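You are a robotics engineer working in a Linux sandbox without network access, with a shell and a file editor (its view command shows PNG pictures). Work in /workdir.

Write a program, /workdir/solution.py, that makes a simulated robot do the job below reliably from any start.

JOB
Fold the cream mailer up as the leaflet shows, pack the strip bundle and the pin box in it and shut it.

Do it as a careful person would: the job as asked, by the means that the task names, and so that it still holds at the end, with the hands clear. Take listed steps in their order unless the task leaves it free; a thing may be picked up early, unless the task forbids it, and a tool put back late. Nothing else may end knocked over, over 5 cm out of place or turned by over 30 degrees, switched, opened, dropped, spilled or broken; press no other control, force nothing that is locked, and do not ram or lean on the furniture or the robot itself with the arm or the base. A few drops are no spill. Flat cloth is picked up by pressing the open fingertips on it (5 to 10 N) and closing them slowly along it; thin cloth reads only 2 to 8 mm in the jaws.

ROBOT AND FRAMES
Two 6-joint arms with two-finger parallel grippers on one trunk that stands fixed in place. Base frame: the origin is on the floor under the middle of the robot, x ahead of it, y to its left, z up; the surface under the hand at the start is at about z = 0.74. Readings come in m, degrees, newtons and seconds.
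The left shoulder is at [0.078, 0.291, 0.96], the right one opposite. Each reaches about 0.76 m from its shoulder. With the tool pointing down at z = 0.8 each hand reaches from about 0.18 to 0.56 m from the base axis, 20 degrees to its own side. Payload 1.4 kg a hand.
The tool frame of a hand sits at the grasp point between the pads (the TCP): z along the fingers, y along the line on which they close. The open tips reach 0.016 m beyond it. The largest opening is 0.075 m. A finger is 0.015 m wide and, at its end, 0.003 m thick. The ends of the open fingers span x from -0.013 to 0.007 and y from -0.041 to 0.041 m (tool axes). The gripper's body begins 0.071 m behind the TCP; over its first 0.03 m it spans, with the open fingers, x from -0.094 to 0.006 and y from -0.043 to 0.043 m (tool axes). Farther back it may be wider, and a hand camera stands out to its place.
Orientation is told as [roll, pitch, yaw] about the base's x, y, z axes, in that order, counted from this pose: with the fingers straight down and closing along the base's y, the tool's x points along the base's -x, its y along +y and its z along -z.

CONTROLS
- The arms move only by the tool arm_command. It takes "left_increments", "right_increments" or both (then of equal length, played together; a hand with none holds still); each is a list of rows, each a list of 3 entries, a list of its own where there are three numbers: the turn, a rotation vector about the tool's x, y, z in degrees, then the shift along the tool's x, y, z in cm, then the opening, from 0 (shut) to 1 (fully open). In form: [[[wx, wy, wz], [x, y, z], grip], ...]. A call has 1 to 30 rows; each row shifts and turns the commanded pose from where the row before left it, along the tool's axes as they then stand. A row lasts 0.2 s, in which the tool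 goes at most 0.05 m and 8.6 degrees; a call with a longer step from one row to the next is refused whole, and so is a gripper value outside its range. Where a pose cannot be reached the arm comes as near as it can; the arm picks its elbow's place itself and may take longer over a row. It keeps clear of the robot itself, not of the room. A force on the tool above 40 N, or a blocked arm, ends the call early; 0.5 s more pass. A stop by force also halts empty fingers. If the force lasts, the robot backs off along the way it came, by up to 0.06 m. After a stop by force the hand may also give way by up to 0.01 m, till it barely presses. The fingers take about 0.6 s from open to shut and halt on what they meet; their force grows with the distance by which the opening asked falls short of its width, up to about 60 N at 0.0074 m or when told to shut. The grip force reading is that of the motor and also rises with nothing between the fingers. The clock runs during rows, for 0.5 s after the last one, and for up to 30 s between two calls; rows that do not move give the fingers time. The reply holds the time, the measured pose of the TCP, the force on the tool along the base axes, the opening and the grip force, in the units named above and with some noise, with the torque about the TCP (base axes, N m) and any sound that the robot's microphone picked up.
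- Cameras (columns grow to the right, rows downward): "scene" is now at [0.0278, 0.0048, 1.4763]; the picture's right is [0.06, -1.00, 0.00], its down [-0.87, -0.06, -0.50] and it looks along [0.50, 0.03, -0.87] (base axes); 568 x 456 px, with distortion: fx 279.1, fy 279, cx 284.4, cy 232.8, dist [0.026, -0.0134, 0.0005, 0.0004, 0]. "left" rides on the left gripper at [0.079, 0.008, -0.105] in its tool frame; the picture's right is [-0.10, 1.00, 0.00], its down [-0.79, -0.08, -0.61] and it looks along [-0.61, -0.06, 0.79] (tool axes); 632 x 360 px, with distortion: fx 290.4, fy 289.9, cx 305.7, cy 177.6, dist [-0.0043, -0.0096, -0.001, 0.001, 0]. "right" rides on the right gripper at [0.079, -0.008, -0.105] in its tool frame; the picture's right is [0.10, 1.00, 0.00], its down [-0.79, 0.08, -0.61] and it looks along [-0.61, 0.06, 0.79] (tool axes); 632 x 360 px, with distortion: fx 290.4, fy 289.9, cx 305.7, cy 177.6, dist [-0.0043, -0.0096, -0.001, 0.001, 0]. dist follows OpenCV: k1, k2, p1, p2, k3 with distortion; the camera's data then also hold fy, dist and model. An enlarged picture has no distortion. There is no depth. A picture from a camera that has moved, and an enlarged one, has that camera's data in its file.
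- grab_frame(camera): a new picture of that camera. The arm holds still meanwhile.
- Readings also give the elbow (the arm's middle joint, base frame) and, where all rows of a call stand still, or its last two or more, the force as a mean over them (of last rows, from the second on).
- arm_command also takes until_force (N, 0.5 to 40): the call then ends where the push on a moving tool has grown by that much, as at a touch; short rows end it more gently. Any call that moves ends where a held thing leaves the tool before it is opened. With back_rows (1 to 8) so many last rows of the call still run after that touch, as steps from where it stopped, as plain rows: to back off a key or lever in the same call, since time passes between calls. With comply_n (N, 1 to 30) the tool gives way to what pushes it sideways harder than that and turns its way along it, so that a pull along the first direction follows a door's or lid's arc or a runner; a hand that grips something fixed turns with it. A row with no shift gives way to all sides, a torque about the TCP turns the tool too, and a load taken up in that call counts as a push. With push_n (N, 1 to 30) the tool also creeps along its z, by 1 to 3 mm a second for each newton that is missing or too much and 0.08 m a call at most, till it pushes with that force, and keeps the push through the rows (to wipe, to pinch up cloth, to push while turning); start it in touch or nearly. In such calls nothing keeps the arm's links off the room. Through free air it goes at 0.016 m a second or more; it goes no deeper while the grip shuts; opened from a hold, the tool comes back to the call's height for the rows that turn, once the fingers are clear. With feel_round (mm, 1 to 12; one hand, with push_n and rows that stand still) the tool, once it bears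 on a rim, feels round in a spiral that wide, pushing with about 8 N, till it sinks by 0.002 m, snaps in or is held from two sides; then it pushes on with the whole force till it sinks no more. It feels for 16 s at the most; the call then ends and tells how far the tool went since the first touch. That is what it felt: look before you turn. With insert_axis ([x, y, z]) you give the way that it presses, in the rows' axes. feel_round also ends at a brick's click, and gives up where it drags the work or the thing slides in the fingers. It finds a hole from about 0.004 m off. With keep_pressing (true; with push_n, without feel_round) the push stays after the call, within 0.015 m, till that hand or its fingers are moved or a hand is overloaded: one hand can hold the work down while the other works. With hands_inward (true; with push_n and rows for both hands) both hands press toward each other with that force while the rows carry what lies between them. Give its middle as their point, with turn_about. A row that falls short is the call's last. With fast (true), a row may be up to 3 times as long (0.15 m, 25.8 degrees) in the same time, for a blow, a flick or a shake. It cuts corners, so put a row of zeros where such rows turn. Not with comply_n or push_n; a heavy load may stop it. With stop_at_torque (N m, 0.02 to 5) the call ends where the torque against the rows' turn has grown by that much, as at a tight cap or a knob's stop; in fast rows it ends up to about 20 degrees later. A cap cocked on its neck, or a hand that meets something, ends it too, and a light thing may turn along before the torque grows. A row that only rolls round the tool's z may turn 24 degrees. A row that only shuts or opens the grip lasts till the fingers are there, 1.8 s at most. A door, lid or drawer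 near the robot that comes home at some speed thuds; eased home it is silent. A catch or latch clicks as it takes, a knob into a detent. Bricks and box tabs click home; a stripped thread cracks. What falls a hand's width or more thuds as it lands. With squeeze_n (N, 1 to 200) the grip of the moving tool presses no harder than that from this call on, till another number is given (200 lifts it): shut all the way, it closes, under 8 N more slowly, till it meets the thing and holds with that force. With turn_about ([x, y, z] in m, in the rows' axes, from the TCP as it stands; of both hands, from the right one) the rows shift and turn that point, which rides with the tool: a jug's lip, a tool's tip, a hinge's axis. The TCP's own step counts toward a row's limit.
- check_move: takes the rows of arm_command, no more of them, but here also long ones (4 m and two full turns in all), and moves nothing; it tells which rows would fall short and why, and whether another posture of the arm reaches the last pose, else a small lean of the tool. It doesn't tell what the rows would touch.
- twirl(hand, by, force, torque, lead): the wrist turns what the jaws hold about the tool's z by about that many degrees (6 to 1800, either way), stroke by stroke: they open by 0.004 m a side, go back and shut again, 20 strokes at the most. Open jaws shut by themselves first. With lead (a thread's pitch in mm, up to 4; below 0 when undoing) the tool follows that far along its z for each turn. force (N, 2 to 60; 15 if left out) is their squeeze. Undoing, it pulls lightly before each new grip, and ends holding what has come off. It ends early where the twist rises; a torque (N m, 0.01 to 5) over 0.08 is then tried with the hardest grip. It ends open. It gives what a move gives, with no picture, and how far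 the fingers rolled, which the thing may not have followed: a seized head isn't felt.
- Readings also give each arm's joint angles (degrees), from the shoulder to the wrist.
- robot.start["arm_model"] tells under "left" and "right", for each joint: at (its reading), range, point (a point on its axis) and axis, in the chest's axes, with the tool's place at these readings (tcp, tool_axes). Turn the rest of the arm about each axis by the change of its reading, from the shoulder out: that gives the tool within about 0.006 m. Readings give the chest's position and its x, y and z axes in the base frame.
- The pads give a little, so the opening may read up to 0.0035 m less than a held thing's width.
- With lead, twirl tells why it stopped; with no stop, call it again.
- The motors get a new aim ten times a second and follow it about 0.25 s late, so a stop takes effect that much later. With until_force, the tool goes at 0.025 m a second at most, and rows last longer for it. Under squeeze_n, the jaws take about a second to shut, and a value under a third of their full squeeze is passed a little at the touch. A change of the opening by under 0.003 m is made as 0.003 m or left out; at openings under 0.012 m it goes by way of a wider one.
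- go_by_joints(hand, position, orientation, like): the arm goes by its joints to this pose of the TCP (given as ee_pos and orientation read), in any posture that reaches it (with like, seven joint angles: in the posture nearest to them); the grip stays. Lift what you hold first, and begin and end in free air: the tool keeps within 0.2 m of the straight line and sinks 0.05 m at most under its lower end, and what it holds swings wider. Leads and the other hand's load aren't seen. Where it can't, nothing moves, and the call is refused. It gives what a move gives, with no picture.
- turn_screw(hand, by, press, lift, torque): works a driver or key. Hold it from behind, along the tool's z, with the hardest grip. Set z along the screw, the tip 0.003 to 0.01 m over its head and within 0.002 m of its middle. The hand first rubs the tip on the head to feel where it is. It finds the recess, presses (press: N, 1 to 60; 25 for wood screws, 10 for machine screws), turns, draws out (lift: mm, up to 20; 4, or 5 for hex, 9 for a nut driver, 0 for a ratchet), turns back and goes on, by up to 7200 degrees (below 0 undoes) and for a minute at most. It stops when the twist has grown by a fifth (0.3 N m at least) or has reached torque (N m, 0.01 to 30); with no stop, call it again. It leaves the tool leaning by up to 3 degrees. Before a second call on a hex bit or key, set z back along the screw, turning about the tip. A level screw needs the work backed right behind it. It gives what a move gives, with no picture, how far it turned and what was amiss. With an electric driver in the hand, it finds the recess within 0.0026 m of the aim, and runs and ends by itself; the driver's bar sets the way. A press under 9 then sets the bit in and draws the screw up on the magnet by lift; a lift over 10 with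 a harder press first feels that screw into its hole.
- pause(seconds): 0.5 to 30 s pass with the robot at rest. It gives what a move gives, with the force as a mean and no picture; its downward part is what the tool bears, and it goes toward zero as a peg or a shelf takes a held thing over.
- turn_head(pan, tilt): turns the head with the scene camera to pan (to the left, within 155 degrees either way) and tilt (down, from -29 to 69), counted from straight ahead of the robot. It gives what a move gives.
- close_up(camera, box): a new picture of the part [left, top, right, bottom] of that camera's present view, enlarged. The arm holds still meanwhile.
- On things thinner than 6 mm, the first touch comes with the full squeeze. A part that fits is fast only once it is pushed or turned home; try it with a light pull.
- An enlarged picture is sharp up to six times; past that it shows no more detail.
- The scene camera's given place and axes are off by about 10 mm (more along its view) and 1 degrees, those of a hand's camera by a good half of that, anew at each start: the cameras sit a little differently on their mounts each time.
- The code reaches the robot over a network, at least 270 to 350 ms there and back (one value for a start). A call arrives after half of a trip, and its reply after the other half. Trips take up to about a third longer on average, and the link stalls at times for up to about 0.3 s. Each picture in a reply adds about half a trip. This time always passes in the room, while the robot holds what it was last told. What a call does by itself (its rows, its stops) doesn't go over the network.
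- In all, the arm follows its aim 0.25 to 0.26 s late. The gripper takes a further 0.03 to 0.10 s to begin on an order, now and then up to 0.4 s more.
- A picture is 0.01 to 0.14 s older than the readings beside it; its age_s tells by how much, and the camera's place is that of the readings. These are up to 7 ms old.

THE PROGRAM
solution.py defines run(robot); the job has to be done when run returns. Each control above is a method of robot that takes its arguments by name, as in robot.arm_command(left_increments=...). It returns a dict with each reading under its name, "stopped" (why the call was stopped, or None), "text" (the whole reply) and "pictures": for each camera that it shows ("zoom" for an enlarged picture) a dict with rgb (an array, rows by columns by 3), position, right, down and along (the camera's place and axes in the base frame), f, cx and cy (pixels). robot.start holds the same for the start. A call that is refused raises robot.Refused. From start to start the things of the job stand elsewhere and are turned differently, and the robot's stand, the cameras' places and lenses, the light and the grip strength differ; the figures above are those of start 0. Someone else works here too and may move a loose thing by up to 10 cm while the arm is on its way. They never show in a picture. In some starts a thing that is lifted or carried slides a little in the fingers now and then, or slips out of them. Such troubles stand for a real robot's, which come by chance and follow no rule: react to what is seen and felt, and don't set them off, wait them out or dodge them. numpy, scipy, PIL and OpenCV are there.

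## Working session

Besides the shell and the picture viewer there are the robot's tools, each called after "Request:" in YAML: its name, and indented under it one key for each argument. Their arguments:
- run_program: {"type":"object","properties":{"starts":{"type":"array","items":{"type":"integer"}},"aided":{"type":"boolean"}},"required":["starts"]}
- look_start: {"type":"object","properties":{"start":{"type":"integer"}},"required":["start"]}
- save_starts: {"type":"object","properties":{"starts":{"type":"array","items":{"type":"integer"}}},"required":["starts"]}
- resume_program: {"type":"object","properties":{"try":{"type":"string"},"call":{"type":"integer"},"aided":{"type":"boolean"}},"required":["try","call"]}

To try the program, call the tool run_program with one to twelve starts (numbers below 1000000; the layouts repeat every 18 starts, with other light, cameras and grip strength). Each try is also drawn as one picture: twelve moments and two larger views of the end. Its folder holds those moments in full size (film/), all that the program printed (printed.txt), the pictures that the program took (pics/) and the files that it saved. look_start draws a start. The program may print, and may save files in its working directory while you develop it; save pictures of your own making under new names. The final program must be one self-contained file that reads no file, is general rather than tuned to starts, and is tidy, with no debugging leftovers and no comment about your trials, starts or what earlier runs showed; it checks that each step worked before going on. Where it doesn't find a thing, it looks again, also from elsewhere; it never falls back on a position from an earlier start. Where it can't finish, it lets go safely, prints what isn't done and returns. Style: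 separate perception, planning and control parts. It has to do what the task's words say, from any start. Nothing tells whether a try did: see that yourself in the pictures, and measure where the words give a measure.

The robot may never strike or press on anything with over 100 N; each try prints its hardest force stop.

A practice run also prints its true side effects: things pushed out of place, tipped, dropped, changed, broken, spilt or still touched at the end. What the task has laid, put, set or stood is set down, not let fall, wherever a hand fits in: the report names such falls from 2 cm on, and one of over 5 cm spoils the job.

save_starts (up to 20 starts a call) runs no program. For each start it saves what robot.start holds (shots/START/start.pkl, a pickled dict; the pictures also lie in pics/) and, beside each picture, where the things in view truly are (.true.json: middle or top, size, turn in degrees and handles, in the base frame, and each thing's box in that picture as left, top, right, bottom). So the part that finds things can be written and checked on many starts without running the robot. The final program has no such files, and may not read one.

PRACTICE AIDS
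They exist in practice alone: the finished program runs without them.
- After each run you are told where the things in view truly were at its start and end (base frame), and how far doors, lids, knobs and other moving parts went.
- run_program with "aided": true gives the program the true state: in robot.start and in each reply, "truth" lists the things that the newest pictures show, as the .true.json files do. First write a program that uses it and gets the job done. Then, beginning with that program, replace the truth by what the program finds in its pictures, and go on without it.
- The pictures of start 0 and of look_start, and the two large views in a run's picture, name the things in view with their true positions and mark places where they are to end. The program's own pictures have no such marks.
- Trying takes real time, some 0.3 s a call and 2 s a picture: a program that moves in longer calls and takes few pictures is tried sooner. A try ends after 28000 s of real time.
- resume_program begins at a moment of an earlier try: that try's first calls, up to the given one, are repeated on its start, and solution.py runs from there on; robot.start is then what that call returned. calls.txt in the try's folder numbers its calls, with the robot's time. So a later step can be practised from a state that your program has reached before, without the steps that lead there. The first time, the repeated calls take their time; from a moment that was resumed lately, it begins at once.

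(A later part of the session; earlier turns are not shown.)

```bash
cd /workdir && cat src/g_job.py
```

```text
# What the opening reads (m) with a thing in the jaws.
GRIP_WIDTHS = {'front wall': (0.001, 0.005), 'lid': (0.001, 0.005), 'tuck flap': (0.001, 0.005), 'side wall': (0.007, 0.011),
               **{name: ((width - 5) * MM, (width + 3) * MM) for name, (_, width, _) in ITEMS.items()}}


class Job:
    def __init__(self, robot):
        self.link = Link(robot)
        self.hands = {-1: Arm(self.link, 'left'), 1: Arm(self.link, 'right')}
        self.left, self.right = self.hands.values()
        self.eyes, self.planner = Eyes(self.link), None
        self.grips = {}
        self.pans = [12, 0, 25]

    @property
    def box(self):
        return self.eyes.box

    # ------------------------------------------------------------ moving

    def wait(self, seconds):
        self.link.call('pause', seconds=seconds)

    def room(self, arm):
        return Room(self.box, self.eyes.around, self.right if arm is self.left else self.left)

    def go(self, arm, stop):
        """Takes a hand to a stop (base frame) by a free way."""
        q, spare = arm.solve(stop.T)
        if spare < 0:
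            raise Trouble(f'the {arm.side} arm does not reach')
        arm.swing(self.room(arm).route(arm, q, max(stop.width, arm.width)) if self.planner else [q], stop.width)
        if arm.adrift or arm.miss() > 0.008:
            arm.regain()

    def park(self, arm):
        out = level(55 * np.sign(arm.base[1]))
        stop = Stop(arm.stand @ pose(upright(-out), arm.base + 0.25 * out + Z), OPEN)
        if apart(stop.T, arm.last.T) > 0.02:
            self.go(arm, stop)

    def approach(self, arm, aim, ranges=None):
        """Takes a hand to the stop that aim() gives in the mailer's frame and looks from there, till the mailer is where it was taken to be."""
        for _ in range(3):
            self.go(arm, placed(self.box.T, [aim()])[0])
            if self.eyes.look(arm, ranges) < 0.015:
                return
        raise Trouble('the mailer does not stay put')

    def play(self, arm, stops, **options):
        """Runs through stops given in the mailer's frame; the first is gone to in a straight line."""
        stops = placed(self.box.T, stops)
        arm.follow(line(arm.last, stops[0], 0.008, 4) + stops[1:], **options)

    def together(self, ways):
        """Takes both hands through their stops ({arm: stops}, equally many, in the base frame) in step."""
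        rows = {arm: [] for arm in ways}
        for legs in zip(*[zip([arm.last] + stops, stops) for arm, stops in ways.items()]):
            count = max(len(line(a, b, 0.012, 4)) for a, b in legs)
            for arm, (a, b) in zip(ways, legs):
                rows[arm] += line(a, b, least=count)
        self.link.drive({arm: arm.orders(stops) for arm, stops in rows.items()})

    def near(self, *names, by=10):
        return {name: (self.box.angles[name] - by, self.box.angles[name] + by) for name in names}

    # ------------------------------------------------------------ gripping the mailer

    def gripped(self, arm, what):
        """Makes sure by the opening that a hand holds what it should."""
        low, high = GRIP_WIDTHS[what]
        self.grips[arm] = what
        if not low < arm.read('width') < high:
            raise Trouble(f'the {arm.side} hand does not hold the {what}')

    def take(self, arm, what, fork, opening, way, ranges=None):
        """Puts the jaws astride a panel, along the stop that fork(width) gives, and shuts them."""
        if self.grips.get(arm) != what:
            self.let_go(arm)
            self.approach(arm, lambda: backed(fork(opening), way), ranges)
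            self.play(arm, through([backed(fork(opening), way), fork(opening), fork(0)], 0.01) + [fork(0)] * 4)
        self.gripped(arm, what)

    def take_front(self):
        """The left hand grips the raised front wall and stands it upright."""
        if self.grips.get(self.left) != 'front wall':
            self.take(self.left, 'front wall', lambda width: front_fork(self.box.angles['front'], width), 0.03, 0.06, {'front': (35, 95)})
            self.play(self.left, [front_fork(angle, push=-4 * Z) for angle in np.linspace(self.box.angles['front'], 90, 8)])
            self.box.angles['front'] = 90

    def take_side(self, side):
        self.take(self.hands[side], 'side wall', lambda width: mirrored([side_pinch(width, height=30)], side)[0], 0.035, 0.06)

    def take_tuck(self, side):
        fork = lambda width: tuck_fork(side, self.box.angles['lid'], self.box.angles['tuck'], width)
        self.take(self.hands[side], 'tuck flap', fork, 0.04, 0.045, self.near('lid', 'tuck'))

    def press(self, arm, force):
        """The hand that holds the mailer presses it on the table."""
        arm.follow(line(arm.last, arm.last._replace(push=-force * Z), least=3))

    def let_go(self, arm):
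        """Opens a hand that holds the mailer and draws it back along its fingers."""
        if arm in self.grips:
            way = 0.045 if self.grips.pop(arm) == 'tuck flap' else 0.065
            opened = [Stop(arm.last.T, width) for width in (arm.width, 0.012, 0.022, 0.03, 0.03)]
            arm.follow(opened + line(opened[-1], backed(opened[-1], way)))

    def carry(self, side, work):
        """The hand that holds the mailer slides it to the best place for a work, once the other hand is off it."""
        arm, goal = self.hands[side], self.planner.place(work)[0]
        self.let_go(self.hands[-side])
        if apart(self.box.T, goal) > 0.008:
            self.park(self.hands[-side])
            held = inverse(self.box.T) @ arm.last.T
            way = self.planner.way(self.box, goal, {side: [Stop(held, 0)]})
            arm.follow([Stop(T @ held, arm.width) for T in way])
            self.box.T = goal
            self.gripped(arm, self.grips[arm])
            self.eyes.look()

    # ------------------------------------------------------------ getting ready

    def survey(self):
        for arm in self.hands.values():
            self.park(arm)
        self.pans.append(self.pans.pop(0))
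        self.eyes.survey(self.pans[-1])
        self.planner = Planner(self.hands, self.eyes.around)

    def calibrate(self, arm):
        """Learns an arm's errors from its camera's pictures of the flat blank."""
        sightings = []
        for T in lookouts(arm, self.box, self.room(arm)):
            self.go(arm, Stop(T, OPEN))
            if not sightings:
                self.eyes.measure_mount(arm)
            camera = self.eyes.sight(arm, rough=len(sightings) < 2)
            if camera is not None:
                sightings.append((arm.angles(), camera))
                arm.calibrate(sightings)
        self.park(arm)
        if len(sightings) < 4 or self.eyes.look() > 0.005:
            raise Trouble(f'the {arm.side} camera does not make out the mailer')

    def lay_blank(self):
        """Slides the flat blank, with two fingertips on it, to where its front and back walls are within reach."""
        arm, work = self.left, wall_work()
        goal, cost = self.planner.place(work)
        for _ in range(12):
            if apart(self.box.T, goal) < 0.008 or self.planner.cost(work)(spot_of(self.box.T)) < cost + 10:
                return
            way = self.planner.way(self.box, goal, {}, 0.004)[:30]
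            grip = self.planner.slide_grip(way)
            self.go(arm, placed(self.box.T, [moved(grip, 0.04 * Z)])[0])
            if self.eyes.look(arm) < 0.015:
                way = way @ inverse(way[0]) @ self.box.T
                self.play(arm, through([moved(grip, 0.04 * Z), grip], 0.01))
                stops = slide_stops(way, grip, 12)
                arm.follow(stops + line(moved(stops[-1], 0), moved(stops[-1], 0.04 * Z), 0.015))
                self.box.T = way[len(way) * 3 // 4]
                self.eyes.look(arm)
        raise Trouble('the blank does not slide')

    # ------------------------------------------------------------ front and back walls

    def raise_wall(self, wall, enough):
        """Pinches a wall between its edge and the floor and swings it up, till it stays up far enough."""
        arm, span = self.left, WALL_PINCHES[wall][2] + 0.005
        wide = span + (0.008 if wall == 'front' else 0.0055)
        lean = lambda: -3 if wall == 'front' else max(-3, self.box.angles[wall] - 10)
        pinch = lambda tilt, force, opening, asked=None: wall_pinch(wall, tilt, opening, force, asked or opening)
        self.lay_blank()
        for _ in range(7):
            self.approach(arm, lambda: moved(pinch(lean(), 0, wide), Z * 0.055), {wall: (0, 70)})
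            rest, start = self.box.angles[wall], lean()
            if rest > enough:
                return
            top, width = min(58, 88 - rest + start), span * math.cos(math.radians(rest - start))
            self.play(arm, [moved(pinch(start, 0, wide), Z * h) for h in (0.045, 0.035, 0.025, 0.017, 0.01, 0.005)]
                      + [pinch(start, force, wide) for force in (0, 7, 14, 20, 20)])
            self.play(arm, [pinch(start, 20, w, width - 0.012) for w in np.linspace(wide - 0.002, width, 5)], squeeze_n=14)
            self.play(arm, [pinch(tilt, 20, width, width - 0.012) for tilt in np.linspace(start, top, 20)])
            self.wait(3)
            self.box.angles[wall] = springs_back_to(top + rest - start)
            back = [pinch(top + s * (lean() - top), 15, width + s * (wide - width)) for s in np.linspace(0, 1, 9)]
            self.play(arm, back + through([moved(back[-1], Z * 0.002), backed(back[-1], 0.05)]), squeeze_n=200)
        raise Trouble(f'the {wall} wall does not come up')

    def fold_back(self):
        """Grips the raised lid and folds the back wall far past square by it, so that it stays square."""
        arm, rest = self.left, lambda: self.box.angles['back']
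        if rest() < 22:
            self.raise_wall('back', 22)
        self.approach(arm, lambda: lid_reach(rest(), 0.055), self.near('back'))
        start = max(rest(), 48)
        self.play(arm, through([lid_reach(rest(), 0.055), lid_reach(rest(), 0)], 0.012))
        self.play(arm, through([lid_reach(rest(), 0), lid_fork(start)], 0.008) + [lid_fork(start)] * 3)
        self.gripped(arm, 'lid')
        self.play(arm, [lid_bend(back) for back in np.r_[np.arange(start, 140, 3.5), np.linspace(140, 156, 10)]])
        self.wait(7)
        self.play(arm, [lid_fork(back, push=-2 * Z) for back in np.linspace(150, 90, 16)] + [lid_fork(90, w) for w in (0.01, 0.03, 0.055, 0.055)]
                  + through([lid_fork(90, 0.055), lid_fork(90, 0.055, out=0.06)], 0.012))
        self.grips.pop(arm)
        self.box.angles.update({'back': 87, 'ear_b+': -10, 'ear_b-': -10})
        self.eyes.look(arm, {'back': (40, 100)})
        if rest() < 78:
            raise Trouble('the back wall does not stay up')

    # ------------------------------------------------------------ ears and side walls

    def steady(self, side):
        """The other hand holds the mailer down where one side of it can be worked on."""
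        if side > 0:
            self.take_front()
        else:
            self.take_side(1)
        self.carry(-side, ear_work(side))
        self.press(self.hands[-side], 10)

    def fold_flap(self, side, flap, enough):
        """Pushes an ear or a wing well past square, till it stays in far enough."""
        arm, name, top = self.hands[side], sided(flap, side), 158
        sweep = lambda start, end: flap_sweep(self.box.angles, flap, side, start, end)
        ranges = lambda: {name: (-30, 115), **self.near(PANELS[name][0], by=12)}
        self.approach(arm, lambda: sweep(self.box.angles[name], top)[0][0], ranges())
        for top in (158, 164, 170):
            if self.box.angles[name] > enough:
                return
            way, stops = sweep(self.box.angles[name], top)
            self.play(arm, through(way, 0.012) + stops)
            self.wait(5)
            self.box.angles[name] = rest = springs_back_to(top - 6)
            self.play(arm, sweep(top, rest - 10)[1] + through(sweep(rest - 10, top)[0][::-1], 0.012))
            self.eyes.look(arm, ranges())
        if self.box.angles[name] < enough:
            raise Trouble(f'the flap {name} does not stay in')

    def fold_ears(self, side):
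        self.steady(side)
        for ear in ('ear_b', 'ear_f'):
            self.fold_flap(side, ear, 82)

    def stand_back(self):
        """Pushes the back wall upright again."""
        arm, rest = self.right, self.box.angles['back']
        way = [backed(wing_push(rest, 0.012), 0.04), wing_push(rest, 0.012)]
        self.go(arm, placed(self.box.T, way)[0])
        self.play(arm, through(way) + [wing_push(back) for back in np.linspace(rest, 95, 10)] + [wing_push(95)] * 3
                  + through([wing_push(95), wing_push(80), backed(wing_push(80), 0.05)], 0.01))
        self.box.angles['back'] = 86

    def roll_side(self, side):
        """Raises a side flap, rolls it over the ears and seats its tabs; the hand ends holding the double wall."""
        arm, holder = self.hands[side], self.hands[-side]
        pinch = lambda width, force: mirrored([side_pinch(width, -force * Z)], side)[0]
        if holder not in self.grips:
            self.fold_ears(side)
        if side > 0:
            self.stand_back()
        self.approach(arm, lambda: course(SHOVEL, side)[0])
        held = inverse(self.box.T) @ holder.last.T
        tipped = lambda angle: Stop(swung(-side * Y, angle, mm(-93 * side, 0)) @ held, 0.0)
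        self.play(holder, [tipped(angle) for angle in (0, 0, 2, 4, 6, 8)])
        self.play(arm, through(course(SHOVEL, side), 0.01))
        self.together({arm: placed(self.box.T, course(SIDE_UP[:2], side)), holder: placed(self.box.T, [tipped(6), tipped(0)])})
        if side > 0:
            self.box.T = self.planner.place(roll_work())[0]
        self.together({arm: placed(self.box.T, course(SIDE_UP[2:3], side)), holder: placed(self.box.T, [tipped(0)])})
        self.press(holder, 8)
        self.play(arm, through(course(SIDE_UP[2:] + SIDE_OVER, side), 0.008, 4))
        self.play(arm, [pinch(width, 3) for width in (0.015, 0.008, 0, 0, 0)] + [pinch(0, force) for force in (6, 9, 12, 12)])
        self.play(arm, [pinch(0, 12)] * 8, squeeze_n=4)
        self.play(arm, [pinch(0, 3)] * 3, squeeze_n=200)
        self.box.angles.update({sided(name, side): angle for name, angle in ROLLED.items()})
        self.gripped(arm, 'side wall')

    # ------------------------------------------------------------ packing

    def pack(self, name):
        """Takes an item from the tray and sets it down in its place in the mailer."""
        arm, eyes, width = self.right, self.eyes, ITEMS[name][1] * MM
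        self.let_go(arm)
        self.park(arm)
        eyes.find(name)
        work = pack_work({other: self.planner.pick(eyes.items[other])[1] for other in list(ITEMS)[list(ITEMS).index(name):]})
        if self.left in self.grips or self.planner.cost(work)(spot_of(self.box.T)) > self.planner.place(work)[1] + 20:
            self.take_side(-1)
            self.carry(-1, work)
            self.let_go(self.left)
        self.park(self.left)
        for _ in range(4):
            item, tilt = self.planner.pick(eyes.items[name])
            self.go(arm, Stop(shifted(item @ item_grip(tilt), 0.06 * Z), OPEN))
            if apart(eyes.items[name], eyes.find(name, arm)) < 0.015:
                break
        else:
            raise Trouble(f'the {name} does not stay put')
        item = min((eyes.items[name] @ pose(turn(Z, end), 0) for end in (0, 180)), key=lambda T: apart(T, item))
        grip = Stop(item @ item_grip(tilt), OPEN)
        arm.follow(through([arm.last, moved(grip, 0.04 * Z), grip], 0.01) + [grip._replace(width=width + 0.008)] * 2)
        arm.follow([grip._replace(width=0.0)] * 6, squeeze_n=15)
        self.gripped(arm, name)
        arm.follow(line(arm.last, moved(arm.last, 0.04 * Z), 0.01))
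        arm.load = np.c_[carried(inverse(item_grip(tilt)), block(np.linspace(-0.4, 0.4, 4) * ITEMS[name][0], (-12, 12), (0,))), np.full(8, 0.012)]
        self.gripped(arm, name)
        over = packed(name, tilt, OVER_WALL)
        self.go(arm, placed(self.box.T, [moved(over, mm(170, -20, 5))])[0])
        self.gripped(arm, name)
        eyes.look()
        self.play(arm, through([moved(over, mm(170, -20, 5)), over], 0.015) + through([over, packed(name, tilt)], 0.008) + [packed(name, tilt, push=-2 * Z)] * 2)
        self.gripped(arm, name)
        self.play(arm, [packed(name, tilt, width=width + w) for w in (0.002, 0.007, 0.007, 0.007)]
                  + line(packed(name, tilt, width=width + 0.007), packed(name, tilt, 0.09, width + 0.007), 0.01), squeeze_n=200)
        arm.load = arm.load[:0]
        del self.grips[arm]

    # ------------------------------------------------------------ the lid

    def fold_tuck(self):
        """The right hand folds the tuck flap past square and lets it come back, still holding it."""
        self.park(self.right)
        self.take_side(-1)
        self.carry(-1, lid_work())
        self.press(self.left, 8)
        self.take_tuck(1)
        bent = lambda tuck: tuck_fork(1, np.interp(tuck, (50, 105), (0, -13)), tuck, push=0.018 * tuck * Y)
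        self.play(self.right, [bent(tuck) for tuck in np.linspace(self.box.angles['tuck'], 105, 24)])
        self.wait(4)
        self.play(self.right, [tuck_fork(1, lid, tuck) for lid, tuck in np.linspace((-10, 100), (0, 48), 12)])
        self.box.angles.update(lid=0, tuck=48)
        self.gripped(self.right, 'tuck flap')

    def fold_wing(self, side):
        self.let_go(self.hands[side])
        self.take_tuck(-side)
        self.press(self.hands[-side], 6)
        self.fold_flap(side, 'wing', 86)

    def shut_lid(self):
        """Lowers the lid, turns the tuck flap in behind the front wall and presses the lid home."""
        arm = self.left
        self.let_go(arm)
        self.park(self.right)
        first = lambda: ridge_pinch(self.box.angles['lid'], self.box.angles['tuck'], 0, 16, 0)
        self.approach(arm, lambda: moved(first(), 0.025 * Z), self.near('lid', 'tuck'))
        self.play(arm, through([moved(first(), 0.025 * Z), first()] + [ridge_pinch(*row) for row in RIDGE_PINCH + LID_DOWN], 0.005, 3))
        self.play(arm, [lid_press(*LID_HOME[0])] * 2 + through([lid_press(*row) for row in LID_HOME], 0.005, 3))
        self.wait(8)
        self.play(arm, through([lid_press(90, 0, 62, 0), backed(lid_press(90, 0, 62, 0), 0.07)]))
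        self.box.angles.update(lid=90, tuck=90)
        self.park(arm)

    def steps(self):
        return [('find the mailer and the things to pack', self.survey), ('calibrate the left arm', self.calibrate, self.left),
                ('slide the blank within reach', self.lay_blank), ('calibrate the right arm', self.calibrate, self.right),
                ('raise the front wall', self.raise_wall, 'front', 42), ('raise the back wall', self.fold_back),
                ('fold the right ears in', self.fold_ears, 1), ('roll the right wall', self.roll_side, 1),
                ('fold the left ears in', self.fold_ears, -1), ('roll the left wall', self.roll_side, -1),
                *[(f'pack the {name}', self.pack, name) for name in ITEMS], ('fold the tuck flap', self.fold_tuck),
                ('fold the left wing', self.fold_wing, -1), ('fold the right wing', self.fold_wing, 1), ('shut the lid', self.shut_lid)]
```

```bash
cd /workdir && cat src/d_plan.py src/d_steps.py
```

```text
# ================================================================ planning: stops and free ways
OPEN = 0.075

# One stop on a hand's way: tool pose, opening, and the force it is to exert at a point of the tool.
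Stop = namedtuple('Stop', 'T width push at', defaults=(np.zeros(3), TIP))


def line(a, b, step=0.02, degrees=6.0, least=1):
    """The stops from one stop (left out) to another."""
    count = math.ceil(max(least, np.linalg.norm(b.T[:3, 3] - a.T[:3, 3]) / step, angle_between(a.T, b.T) / degrees))
    shares = np.arange(1, count + 1) / count
    return [Stop(between(a.T, b.T, s), a.width + s * (b.width - a.width), a.push + s * (b.push - a.push), b.at) for s in shares]


def through(stops, step=0.02, degrees=6.0):
    """The stops along straight lines through some stops, the first left out."""
    return [stop for a, b in zip(stops, stops[1:]) for stop in line(a, b, step, degrees)]


def moved(stop, by):
    return stop._replace(T=shifted(stop.T, by), push=np.zeros(3))


def backed(stop, distance):
    """The stop drawn back along the fingers."""
    return moved(stop, -stop.T[:3, 2] * distance)


def placed(T, stops):
    """Stops given in a frame, in the base frame."""
    return [Stop(T @ stop.T, stop.width, T[:3, :3] @ stop.push, stop.at) for stop in stops]


def tool_axes(along, camera):
    """The tool's turn with the fingers along one direction and the camera's side toward another."""
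    z = unit(along)
    x = unit(camera - z * (camera @ z))
    return np.c_[x, np.cross(z, x), z]


def tool_at(R, place, point=TIP):
    """The tool pose that puts a point of the tool at a place."""
    return pose(R, place - R @ point)


def upright(toward):
    """The fingers straight down, with the camera's side toward a direction."""
    return tool_axes(-Z, toward * [1, 1, 0])


def hand_balls(width):
    """The gripper as balls (x, y, z, radius) in the tool frame."""
    half = width / 2 / MM
    rings = [(13, (-6, 3), 1.5, 4), (3, (-14, -6, 2), 2.5, 5), (-10, (-24, -12, 0), 4, 7), (-27, (-36, -19, -2), 8, 10),
             (-48, (-68, -47, -26, -6), 12, 14)]
    balls = [(x, side * (half + y), z, r) for z, xs, y, r in rings for x in xs for side in (1, -1)]
    balls += [(x, y * max(33, half + 10), -77, 19) for x in (-81, -56, -32, -7) for y in (-1, -0.33, 0.33, 1)]
    balls += [(-44, 0, z, 38) for z in (-115, -145, -175)] + [(85, 0, -115, 23), (52, 0, -123, 14), (22, 0, -123, 14)]
    return np.array(balls) * MM


class Room:
    """What an arm has to keep clear of: the mailer, its surroundings, the table, the other arm and the robot's own stand."""

    def __init__(self, mailer, around, other):
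        self.tree, self.around, self.other = cKDTree(mailer.cloud()), around, other.balls(other.wanted, other.width)[0]

    def gaps(self, arm, postures, width):
        balls = arm.balls(postures, width)
        centres, radii = balls[..., :3], balls[..., 3]
        to_other = (cdist(centres.reshape(-1, 3), self.other[:, :3]) - self.other[:, 3]).min(1).reshape(radii.shape)
        gaps = np.array([self.tree.query(centres, distance_upper_bound=0.12)[0] - HALF, self.around.clearance(centres),
                         centres[..., 2] - TABLE, to_other - 0.005]) - radii
        return np.minimum(gaps.min((0, 2)), arm.off_stand(balls[:, :-4]))

    def route(self, arm, goal, width):
        """Postures that lead to a goal posture with nothing touched on the way."""
        rng = np.random.default_rng(0)
        ends = [arm.wanted, goal]
        need = min(0.015, self.gaps(arm, np.array(ends), width).min() - 0.003)
        poses = []
        for T in arm.pose_at(np.array(ends)):
            down = upright(arm.base - T[:3, 3])
            poses += [shifted(T, Z * h - T[:3, 2] * back) for h, back in ((0.04, 0), (0.1, 0), (0.18, 0), (0, 0.05), (0.06, 0.08))]
            poses += [pose(R, np.r_[T[:2, 3], z]) for R in (down, between(T, pose(down, Z), 0.5)[:3, :3]) for z in (0.93, 1.03)]
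            poses += [twist(rng.normal(size=6) * spread(20, 60), T[:3, 3]) @ shifted(T, 0.1 * Z) for _ in range(15)]
        postures, spare = arm.solve(np.array(poses))
        postures = postures[spare > 3]
        nodes = np.vstack([ends, postures[self.gaps(arm, postures, width) > 0.015]]) if len(postures) else np.array(ends)
        tips = arm.pose_at(nodes)[:, :3, 3]
        steps = np.maximum(cdist(tips, tips) / 0.012, cdist(nodes, nodes, 'chebyshev') / 2.5)
        cost, clear = steps + 6, set()
        while True:
            lengths, before = shortest_path(cost, indices=0, return_predecessors=True)
            if np.isinf(lengths[1]):
                raise Trouble(f'no free way for the {arm.side} arm')
            way = [1]
            while way[0]:
                way.insert(0, before[way[0]])
            for a, b in set(zip(way, way[1:])) - clear:
                shares = np.linspace(0, 1, int(steps[a, b]) + 3)[:, None]
                near_end = np.minimum(np.where(a == 0, shares, 9), np.where(b == 1, 1 - shares, 9))[:, 0] * steps[a, b]
                if np.all(self.gaps(arm, nodes[a] + shares * (nodes[b] - nodes[a]), width) > np.minimum(0.015, need + 0.002 * near_end)):
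                    clear.add((a, b))
                else:
                    cost[a, b] = np.inf
            if set(zip(way, way[1:])) <= clear:
                return nodes[way[1:]]


# ================================================================ planning: the folds, in the mailer's frame
FRONT_CREASE, BACK_CREASE = mm(0, -56.5), mm(0, 56.5)


def fingertip(side, width):
    """The tip of one finger (side: +1 or -1 along the tool's y)."""
    return TIP + Y * side * (width / 2 + 0.001)


# Where a flat wall is pinched: the side of the floor it is on, x along its crease (mm), and how far its edge lies from the crease.
WALL_PINCHES = {'front': (-1, -35, 0.0585), 'back': (1, -109, 0.056)}


def wall_pinch(wall, tilt, width, force, asked):
    """One fingertip bears on the board just inside a wall's crease; the other stands beyond the wall's edge."""
    side, x, _ = WALL_PINCHES[wall]
    at = fingertip(-side, width)
    T = tool_at(turn(side * X, tilt) @ tool_axes(-Z, -X), mm(x, side * 50.5, 1.5), at)
    return Stop(T, asked, -(0.2 * side * Y + Z) * force, at)


def front_fork(front, width=0.0, push=np.zeros(3)):
    """The jaws astride the front wall, which stands at an angle."""
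    grip = tool_at(turn(Z, -24) @ tool_axes(Y, -X), mm(-50, -80))
    return Stop(swung(-X, front, FRONT_CREASE) @ grip, width, push)


def lid_fork(back, width=0.0, push=np.zeros(3), steeper=0.0, out=0.0):
    """The jaws astride the lid's left corner, with lid and back wall in line; or drawn out past its edge by some way."""
    R = turn(Z, 22) @ tool_axes(-Y, -X)
    grip = tool_at(turn(X, steeper) @ R, mm(-68, 205) + level(145) * out)
    return Stop(swung(X, back, BACK_CREASE) @ grip, width, push)


def lid_reach(rest, out):
    """The open jaws on their way to a lid that rests low; the tool stays steeper than the lid to clear the table."""
    steeper = max(0, 48 - rest)
    return moved(lid_fork(rest, 0.055, steeper=steeper, out=out), -Z * 0.0004 * steeper)


def lid_bend(back):
    """The grip on the lid while it folds the back wall; far over, it pushes near the crease so as not to bend the lid."""
    stop = lid_fork(back, push=-Z * np.interp(back, (80, 120, 135, 155), (2.5, 4, 4.5, 7)))
    near_crease = Mailer(np.eye(4), {'back': back}).at(-68, np.interp(back, (125, 150), (205, 140)), 0, 'back')
    return stop._replace(at=carried(inverse(stop.T), near_crease))


def mirrored(stops, side):
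    """Stops laid out for the mailer's right side (+1), for either side."""
    flip, swap = np.diag([side, 1, 1, 1.0]), np.diag([1, side, 1, 1.0])
    return [Stop(flip @ stop.T @ swap, stop.width, stop.push * [side, 1, 1], stop.at * [1, side, 1]) for stop in stops]


def from_side(tilt, lean, spin=0):
    """The tool's turn when it comes from the right (tilt) and from the front (lean); spin takes its camera from the front to the right."""
    return turn(Y, tilt) @ turn(X, lean) @ turn(Z, spin) @ tool_axes(-Z, -Y)


def surface(parts, step=0.002):
    """Points along all lines between the corners of convex parts."""
    return np.vstack([np.linspace(a, b, 2 + int(np.linalg.norm(b - a) / step)) for part in parts
                      for i, a in enumerate(part) for b in part[:i]])


FINGERS = surface([hand_parts(0.0)[k] for k in (0, 1, 4, 5)])


def bearing_on(box, panel, R, x, y, gap=0.0):
    """The shut hand, turned so, with its tip behind a point (mm) of a panel and just touching the panel's outer face."""
    F = box.frames()[panel]
    T = tool_at(R, carried(F, mm(x, y)))
    points = carried(inverse(F) @ T, FINGERS)
    depth = points[in_polygon(points[:, :2], SHAPE.outline[panel]), 2].max()
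    return Stop(shifted(T, -F[:3, 2] * (depth + HALF + gap)), 0.0)


# For each flap that is swept round: where it is pushed (mm on the blank) and how hard (N), and the tool's
# tilt, lean and spin with the flap at 0, 90 and 156 degrees. The left ones are given as their mirror images.
SWEEPS = {'ear_b': ((128, 73), 1.4, (40, 18, -40), (42, 26, -34), (45, 37, -35)),
          'ear_f': ((128, -80), 1.4, (31, 3, 20), (49, 18, -16), (43, 1, -46)),
          'wing+': ((121, 180), 2.6, (62, -3, 65), (73, 0, 58), (71, 38, 64)),
          'wing-': ((121, 192), 2.6, (21, 16, -90), (36, 18, -88), (58, 15, -107))}


def flap_sweep(angles, flap, side, start, end):
    """An ear or a wing pushed round from one angle to another: the way up to it, and the sweep."""
    point, force, *turns = SWEEPS.get(flap) or SWEEPS[sided(flap, side)]

    def stop(angle, gap=0.0):
        R = from_side(*(np.interp(angle, (0, 90, 156), values) for values in zip(*turns)))
        box = Mailer(np.eye(4), {**angles, flap + '+': angle})
        push = box.frames()[flap + '+'][:3, 2] * force * np.interp(angle - start, (0, 20, 150), (0, 0.7, 1))
        return bearing_on(box, flap + '+', R, *point, gap)._replace(push=push * (end > start))

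    way = [backed(stop(start, 0.012), 0.04), stop(start, 0.012)]
    return mirrored(way, side), mirrored([stop(a) for a in np.linspace(start, end, 2 + int(abs(end - start) / 7))], side)


def wing_push(back, gap=0.0):
    """The shut hand behind the right wing, to push the lid and the back wall upright."""
    return bearing_on(Mailer(np.eye(4), {'back': back}), 'wing+', from_side(85, 3, 25), 108, 160, gap)


# A side wall's way up and over: the leading fingertip's x, y and z (mm), the tool's tilt, the opening (mm), and the push along x and z (N).
SHOVEL = [(258, -62, 63, 45, 4, 0, 0), (205, -28, 10, 45, 4, 0, 0)]
SIDE_UP = [(196, -24, 30, 48, 4, -0.3, 1), (182, -18, 52, 52, 4, -0.7, 1.3), (164, -12, 74, 52, 4, -1, 1.2), (142, -12, 90, 50, 4, -1.3, 0.8),
           (120, -12, 99, 50, 4, -1.5, 0.4), (99, -12, 102, 50, 8, -1.5, 0)]
SIDE_OVER = [(80, -12, 99, 50, 28, -2, -0.5), (66, -12, 91, 48, 48, -2, -1.7), (56, -12, 80, 38, 53, -1.5, -2.7), (51, -12, 66, 26, 52, -0.5, -3.3),
             (50, -12, 52, 18, 50, 0.5, -3.5), (54, -12, 38, 11, 45, 0.5, -3.5), (63, -12, 26, 4, 35, 0, -3), (76, -12, 20, 0, 21, 0, -3)]


def side_stop(x, y, z, tilt, opening, push_x, push_z):
    width = opening * MM
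    return Stop(tool_at(from_side(tilt, 25), mm(x, y, z), TIP + Y * width / 2), width, np.array([push_x, 0, push_z]))


def side_pinch(width=0.0, push=np.zeros(3), height=20):
    """The jaws astride the right double wall."""
    return Stop(tool_at(from_side(0, 25), mm(90, -12, height)), width, push)


def standing(lid, tuck):
    """The mailer with its walls up, at the origin."""
    return Mailer(np.eye(4), {'back': 89, 'lid': lid, 'tuck': tuck})


def tuck_fork(side, lid, tuck, width=0.0, push=np.zeros(3)):
    """The jaws of the right (+1) or the left hand astride the tuck flap."""
    x, slant = (50, -55) if side > 0 else (-45, 20)
    return Stop(standing(lid, tuck).frames()['tuck'] @ tool_at(turn(Z, slant) @ tool_axes(-Y, X), mm(x, 255)), width, push)


# The jaws come down over the ridge between lid and tuck flap, fold the flap in by closing, and lower the lid with it:
# the lid's and the flap's fold, the tool's pitch, the rear finger's distance from the lid (mm) and the push down (N).
RIDGE_PINCH = [(2, 70, 0, 12, 2), (5, 90, 0, 6, 4), (8, 108, 0, 0, 5), (10, 122, 0, 0, 5)]
LID_DOWN = [(25, 122, 11, 0, 5), (40, 122, 22, 0, 4), (55, 122, 34, 0, 3), (69, 122, 44, 0, 3)]
# Then the rear fingertip alone presses the lid home: its fold, the tool's pitch, the opening (mm) and the push down (N).
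LID_HOME = [(69, 40, 44, 2), (70, 25, 50, 2), (72, 10, 54, 2), (80, 5, 62, 3), (90, 0, 62, 5), (90, 0, 62, 9)]


def lid_tool(pitch):
    return turn(X, pitch) @ turn(Y, -20) @ tool_axes(-Z, X)


def ridge_pinch(lid, tuck, pitch, gap, force):
    box, R = standing(lid, tuck), lid_tool(pitch)
    face, on_tuck = box.frames()['lid'], box.at(-15, 258, -1.5, 'tuck')
    width = (carried(inverse(face), on_tuck)[2] + HALF + gap * MM) / abs(R[:, 1] @ face[:3, 2])
    at = TIP + mm(-5, 0) + Y * width / 2
    return Stop(tool_at(R, on_tuck, at), width, -force * Z, at)


def lid_press(lid, pitch, opening, force):
    at = fingertip(-1, opening * MM) + mm(-5, 0)
    return Stop(tool_at(lid_tool(pitch), standing(lid, 90).at(-15, 195, -2, 'lid'), at), opening * MM, -force * Z, at)


# The panels by which the flat blank may be slid: x and y (mm), the camera's side (degrees), and the panel's radius (mm).
SLIDING_PANELS = [(123, 0, 0, 65), (-123, 0, 0, 65), (187, 0, 0, 60), (-187, 0, 0, 60), (0, -84, 90, 95), (0, 86, 90, 95), (0, 251, 90, 80), (0, 0, 0, 110)]


def sliding(x, y, spin):
    """Both open fingertips on the flat blank."""
    return Stop(tool_at(upright(level(spin)), mm(x, y, 1.5)), 0.072)


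def slide_stops(way, grip, force):
    """The stops, in the base frame, that press on the blank and slide it along a way; each pushes ahead against the table's friction."""
    poses = way @ grip.T
    ahead = [Stop(T, grip.width, force * (0.35 * unit(step) - Z)) for T, step in zip(poses[1:], np.diff(poses[:, :3, 3], axis=0) + 1e-9)]
    return [Stop(poses[0], grip.width, -share * force * Z) for share in (0.3, 0.6, 1)] + ahead + [Stop(poses[-1], grip.width, -0.4 * force * Z)]


# Where each item goes across the mailer's floor (mm), and how far it is rocked to keep the hand off the walls (degrees).
PACKING = {'strip bundle': (31, 22), 'pin box': (-18, -9)}
OVER_WALL = 0.072


def item_grip(tilt):
    """The tool in the frame of an item that it holds by its upper half, leaning along it."""
    return tool_at(turn(Y, tilt) @ upright(X), mm(4, 0), TIP + X * 0.006)


def packed(name, tilt, height=0.0, width=0.0, push=np.zeros(3)):
    """The hand with an item that stands on one long edge in its place, or some way above it."""
    (y, rock), (_, half_width, half_height) = PACKING[name], np.array(ITEMS[name]) / 2
    T = swung(X, rock, mm(0, y - half_width * np.sign(rock), 1.5)) @ pose(np.eye(3), mm(0, y, 1.5 + half_height))
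    return Stop(shifted(T @ item_grip(tilt), Z * height), width, push)
```

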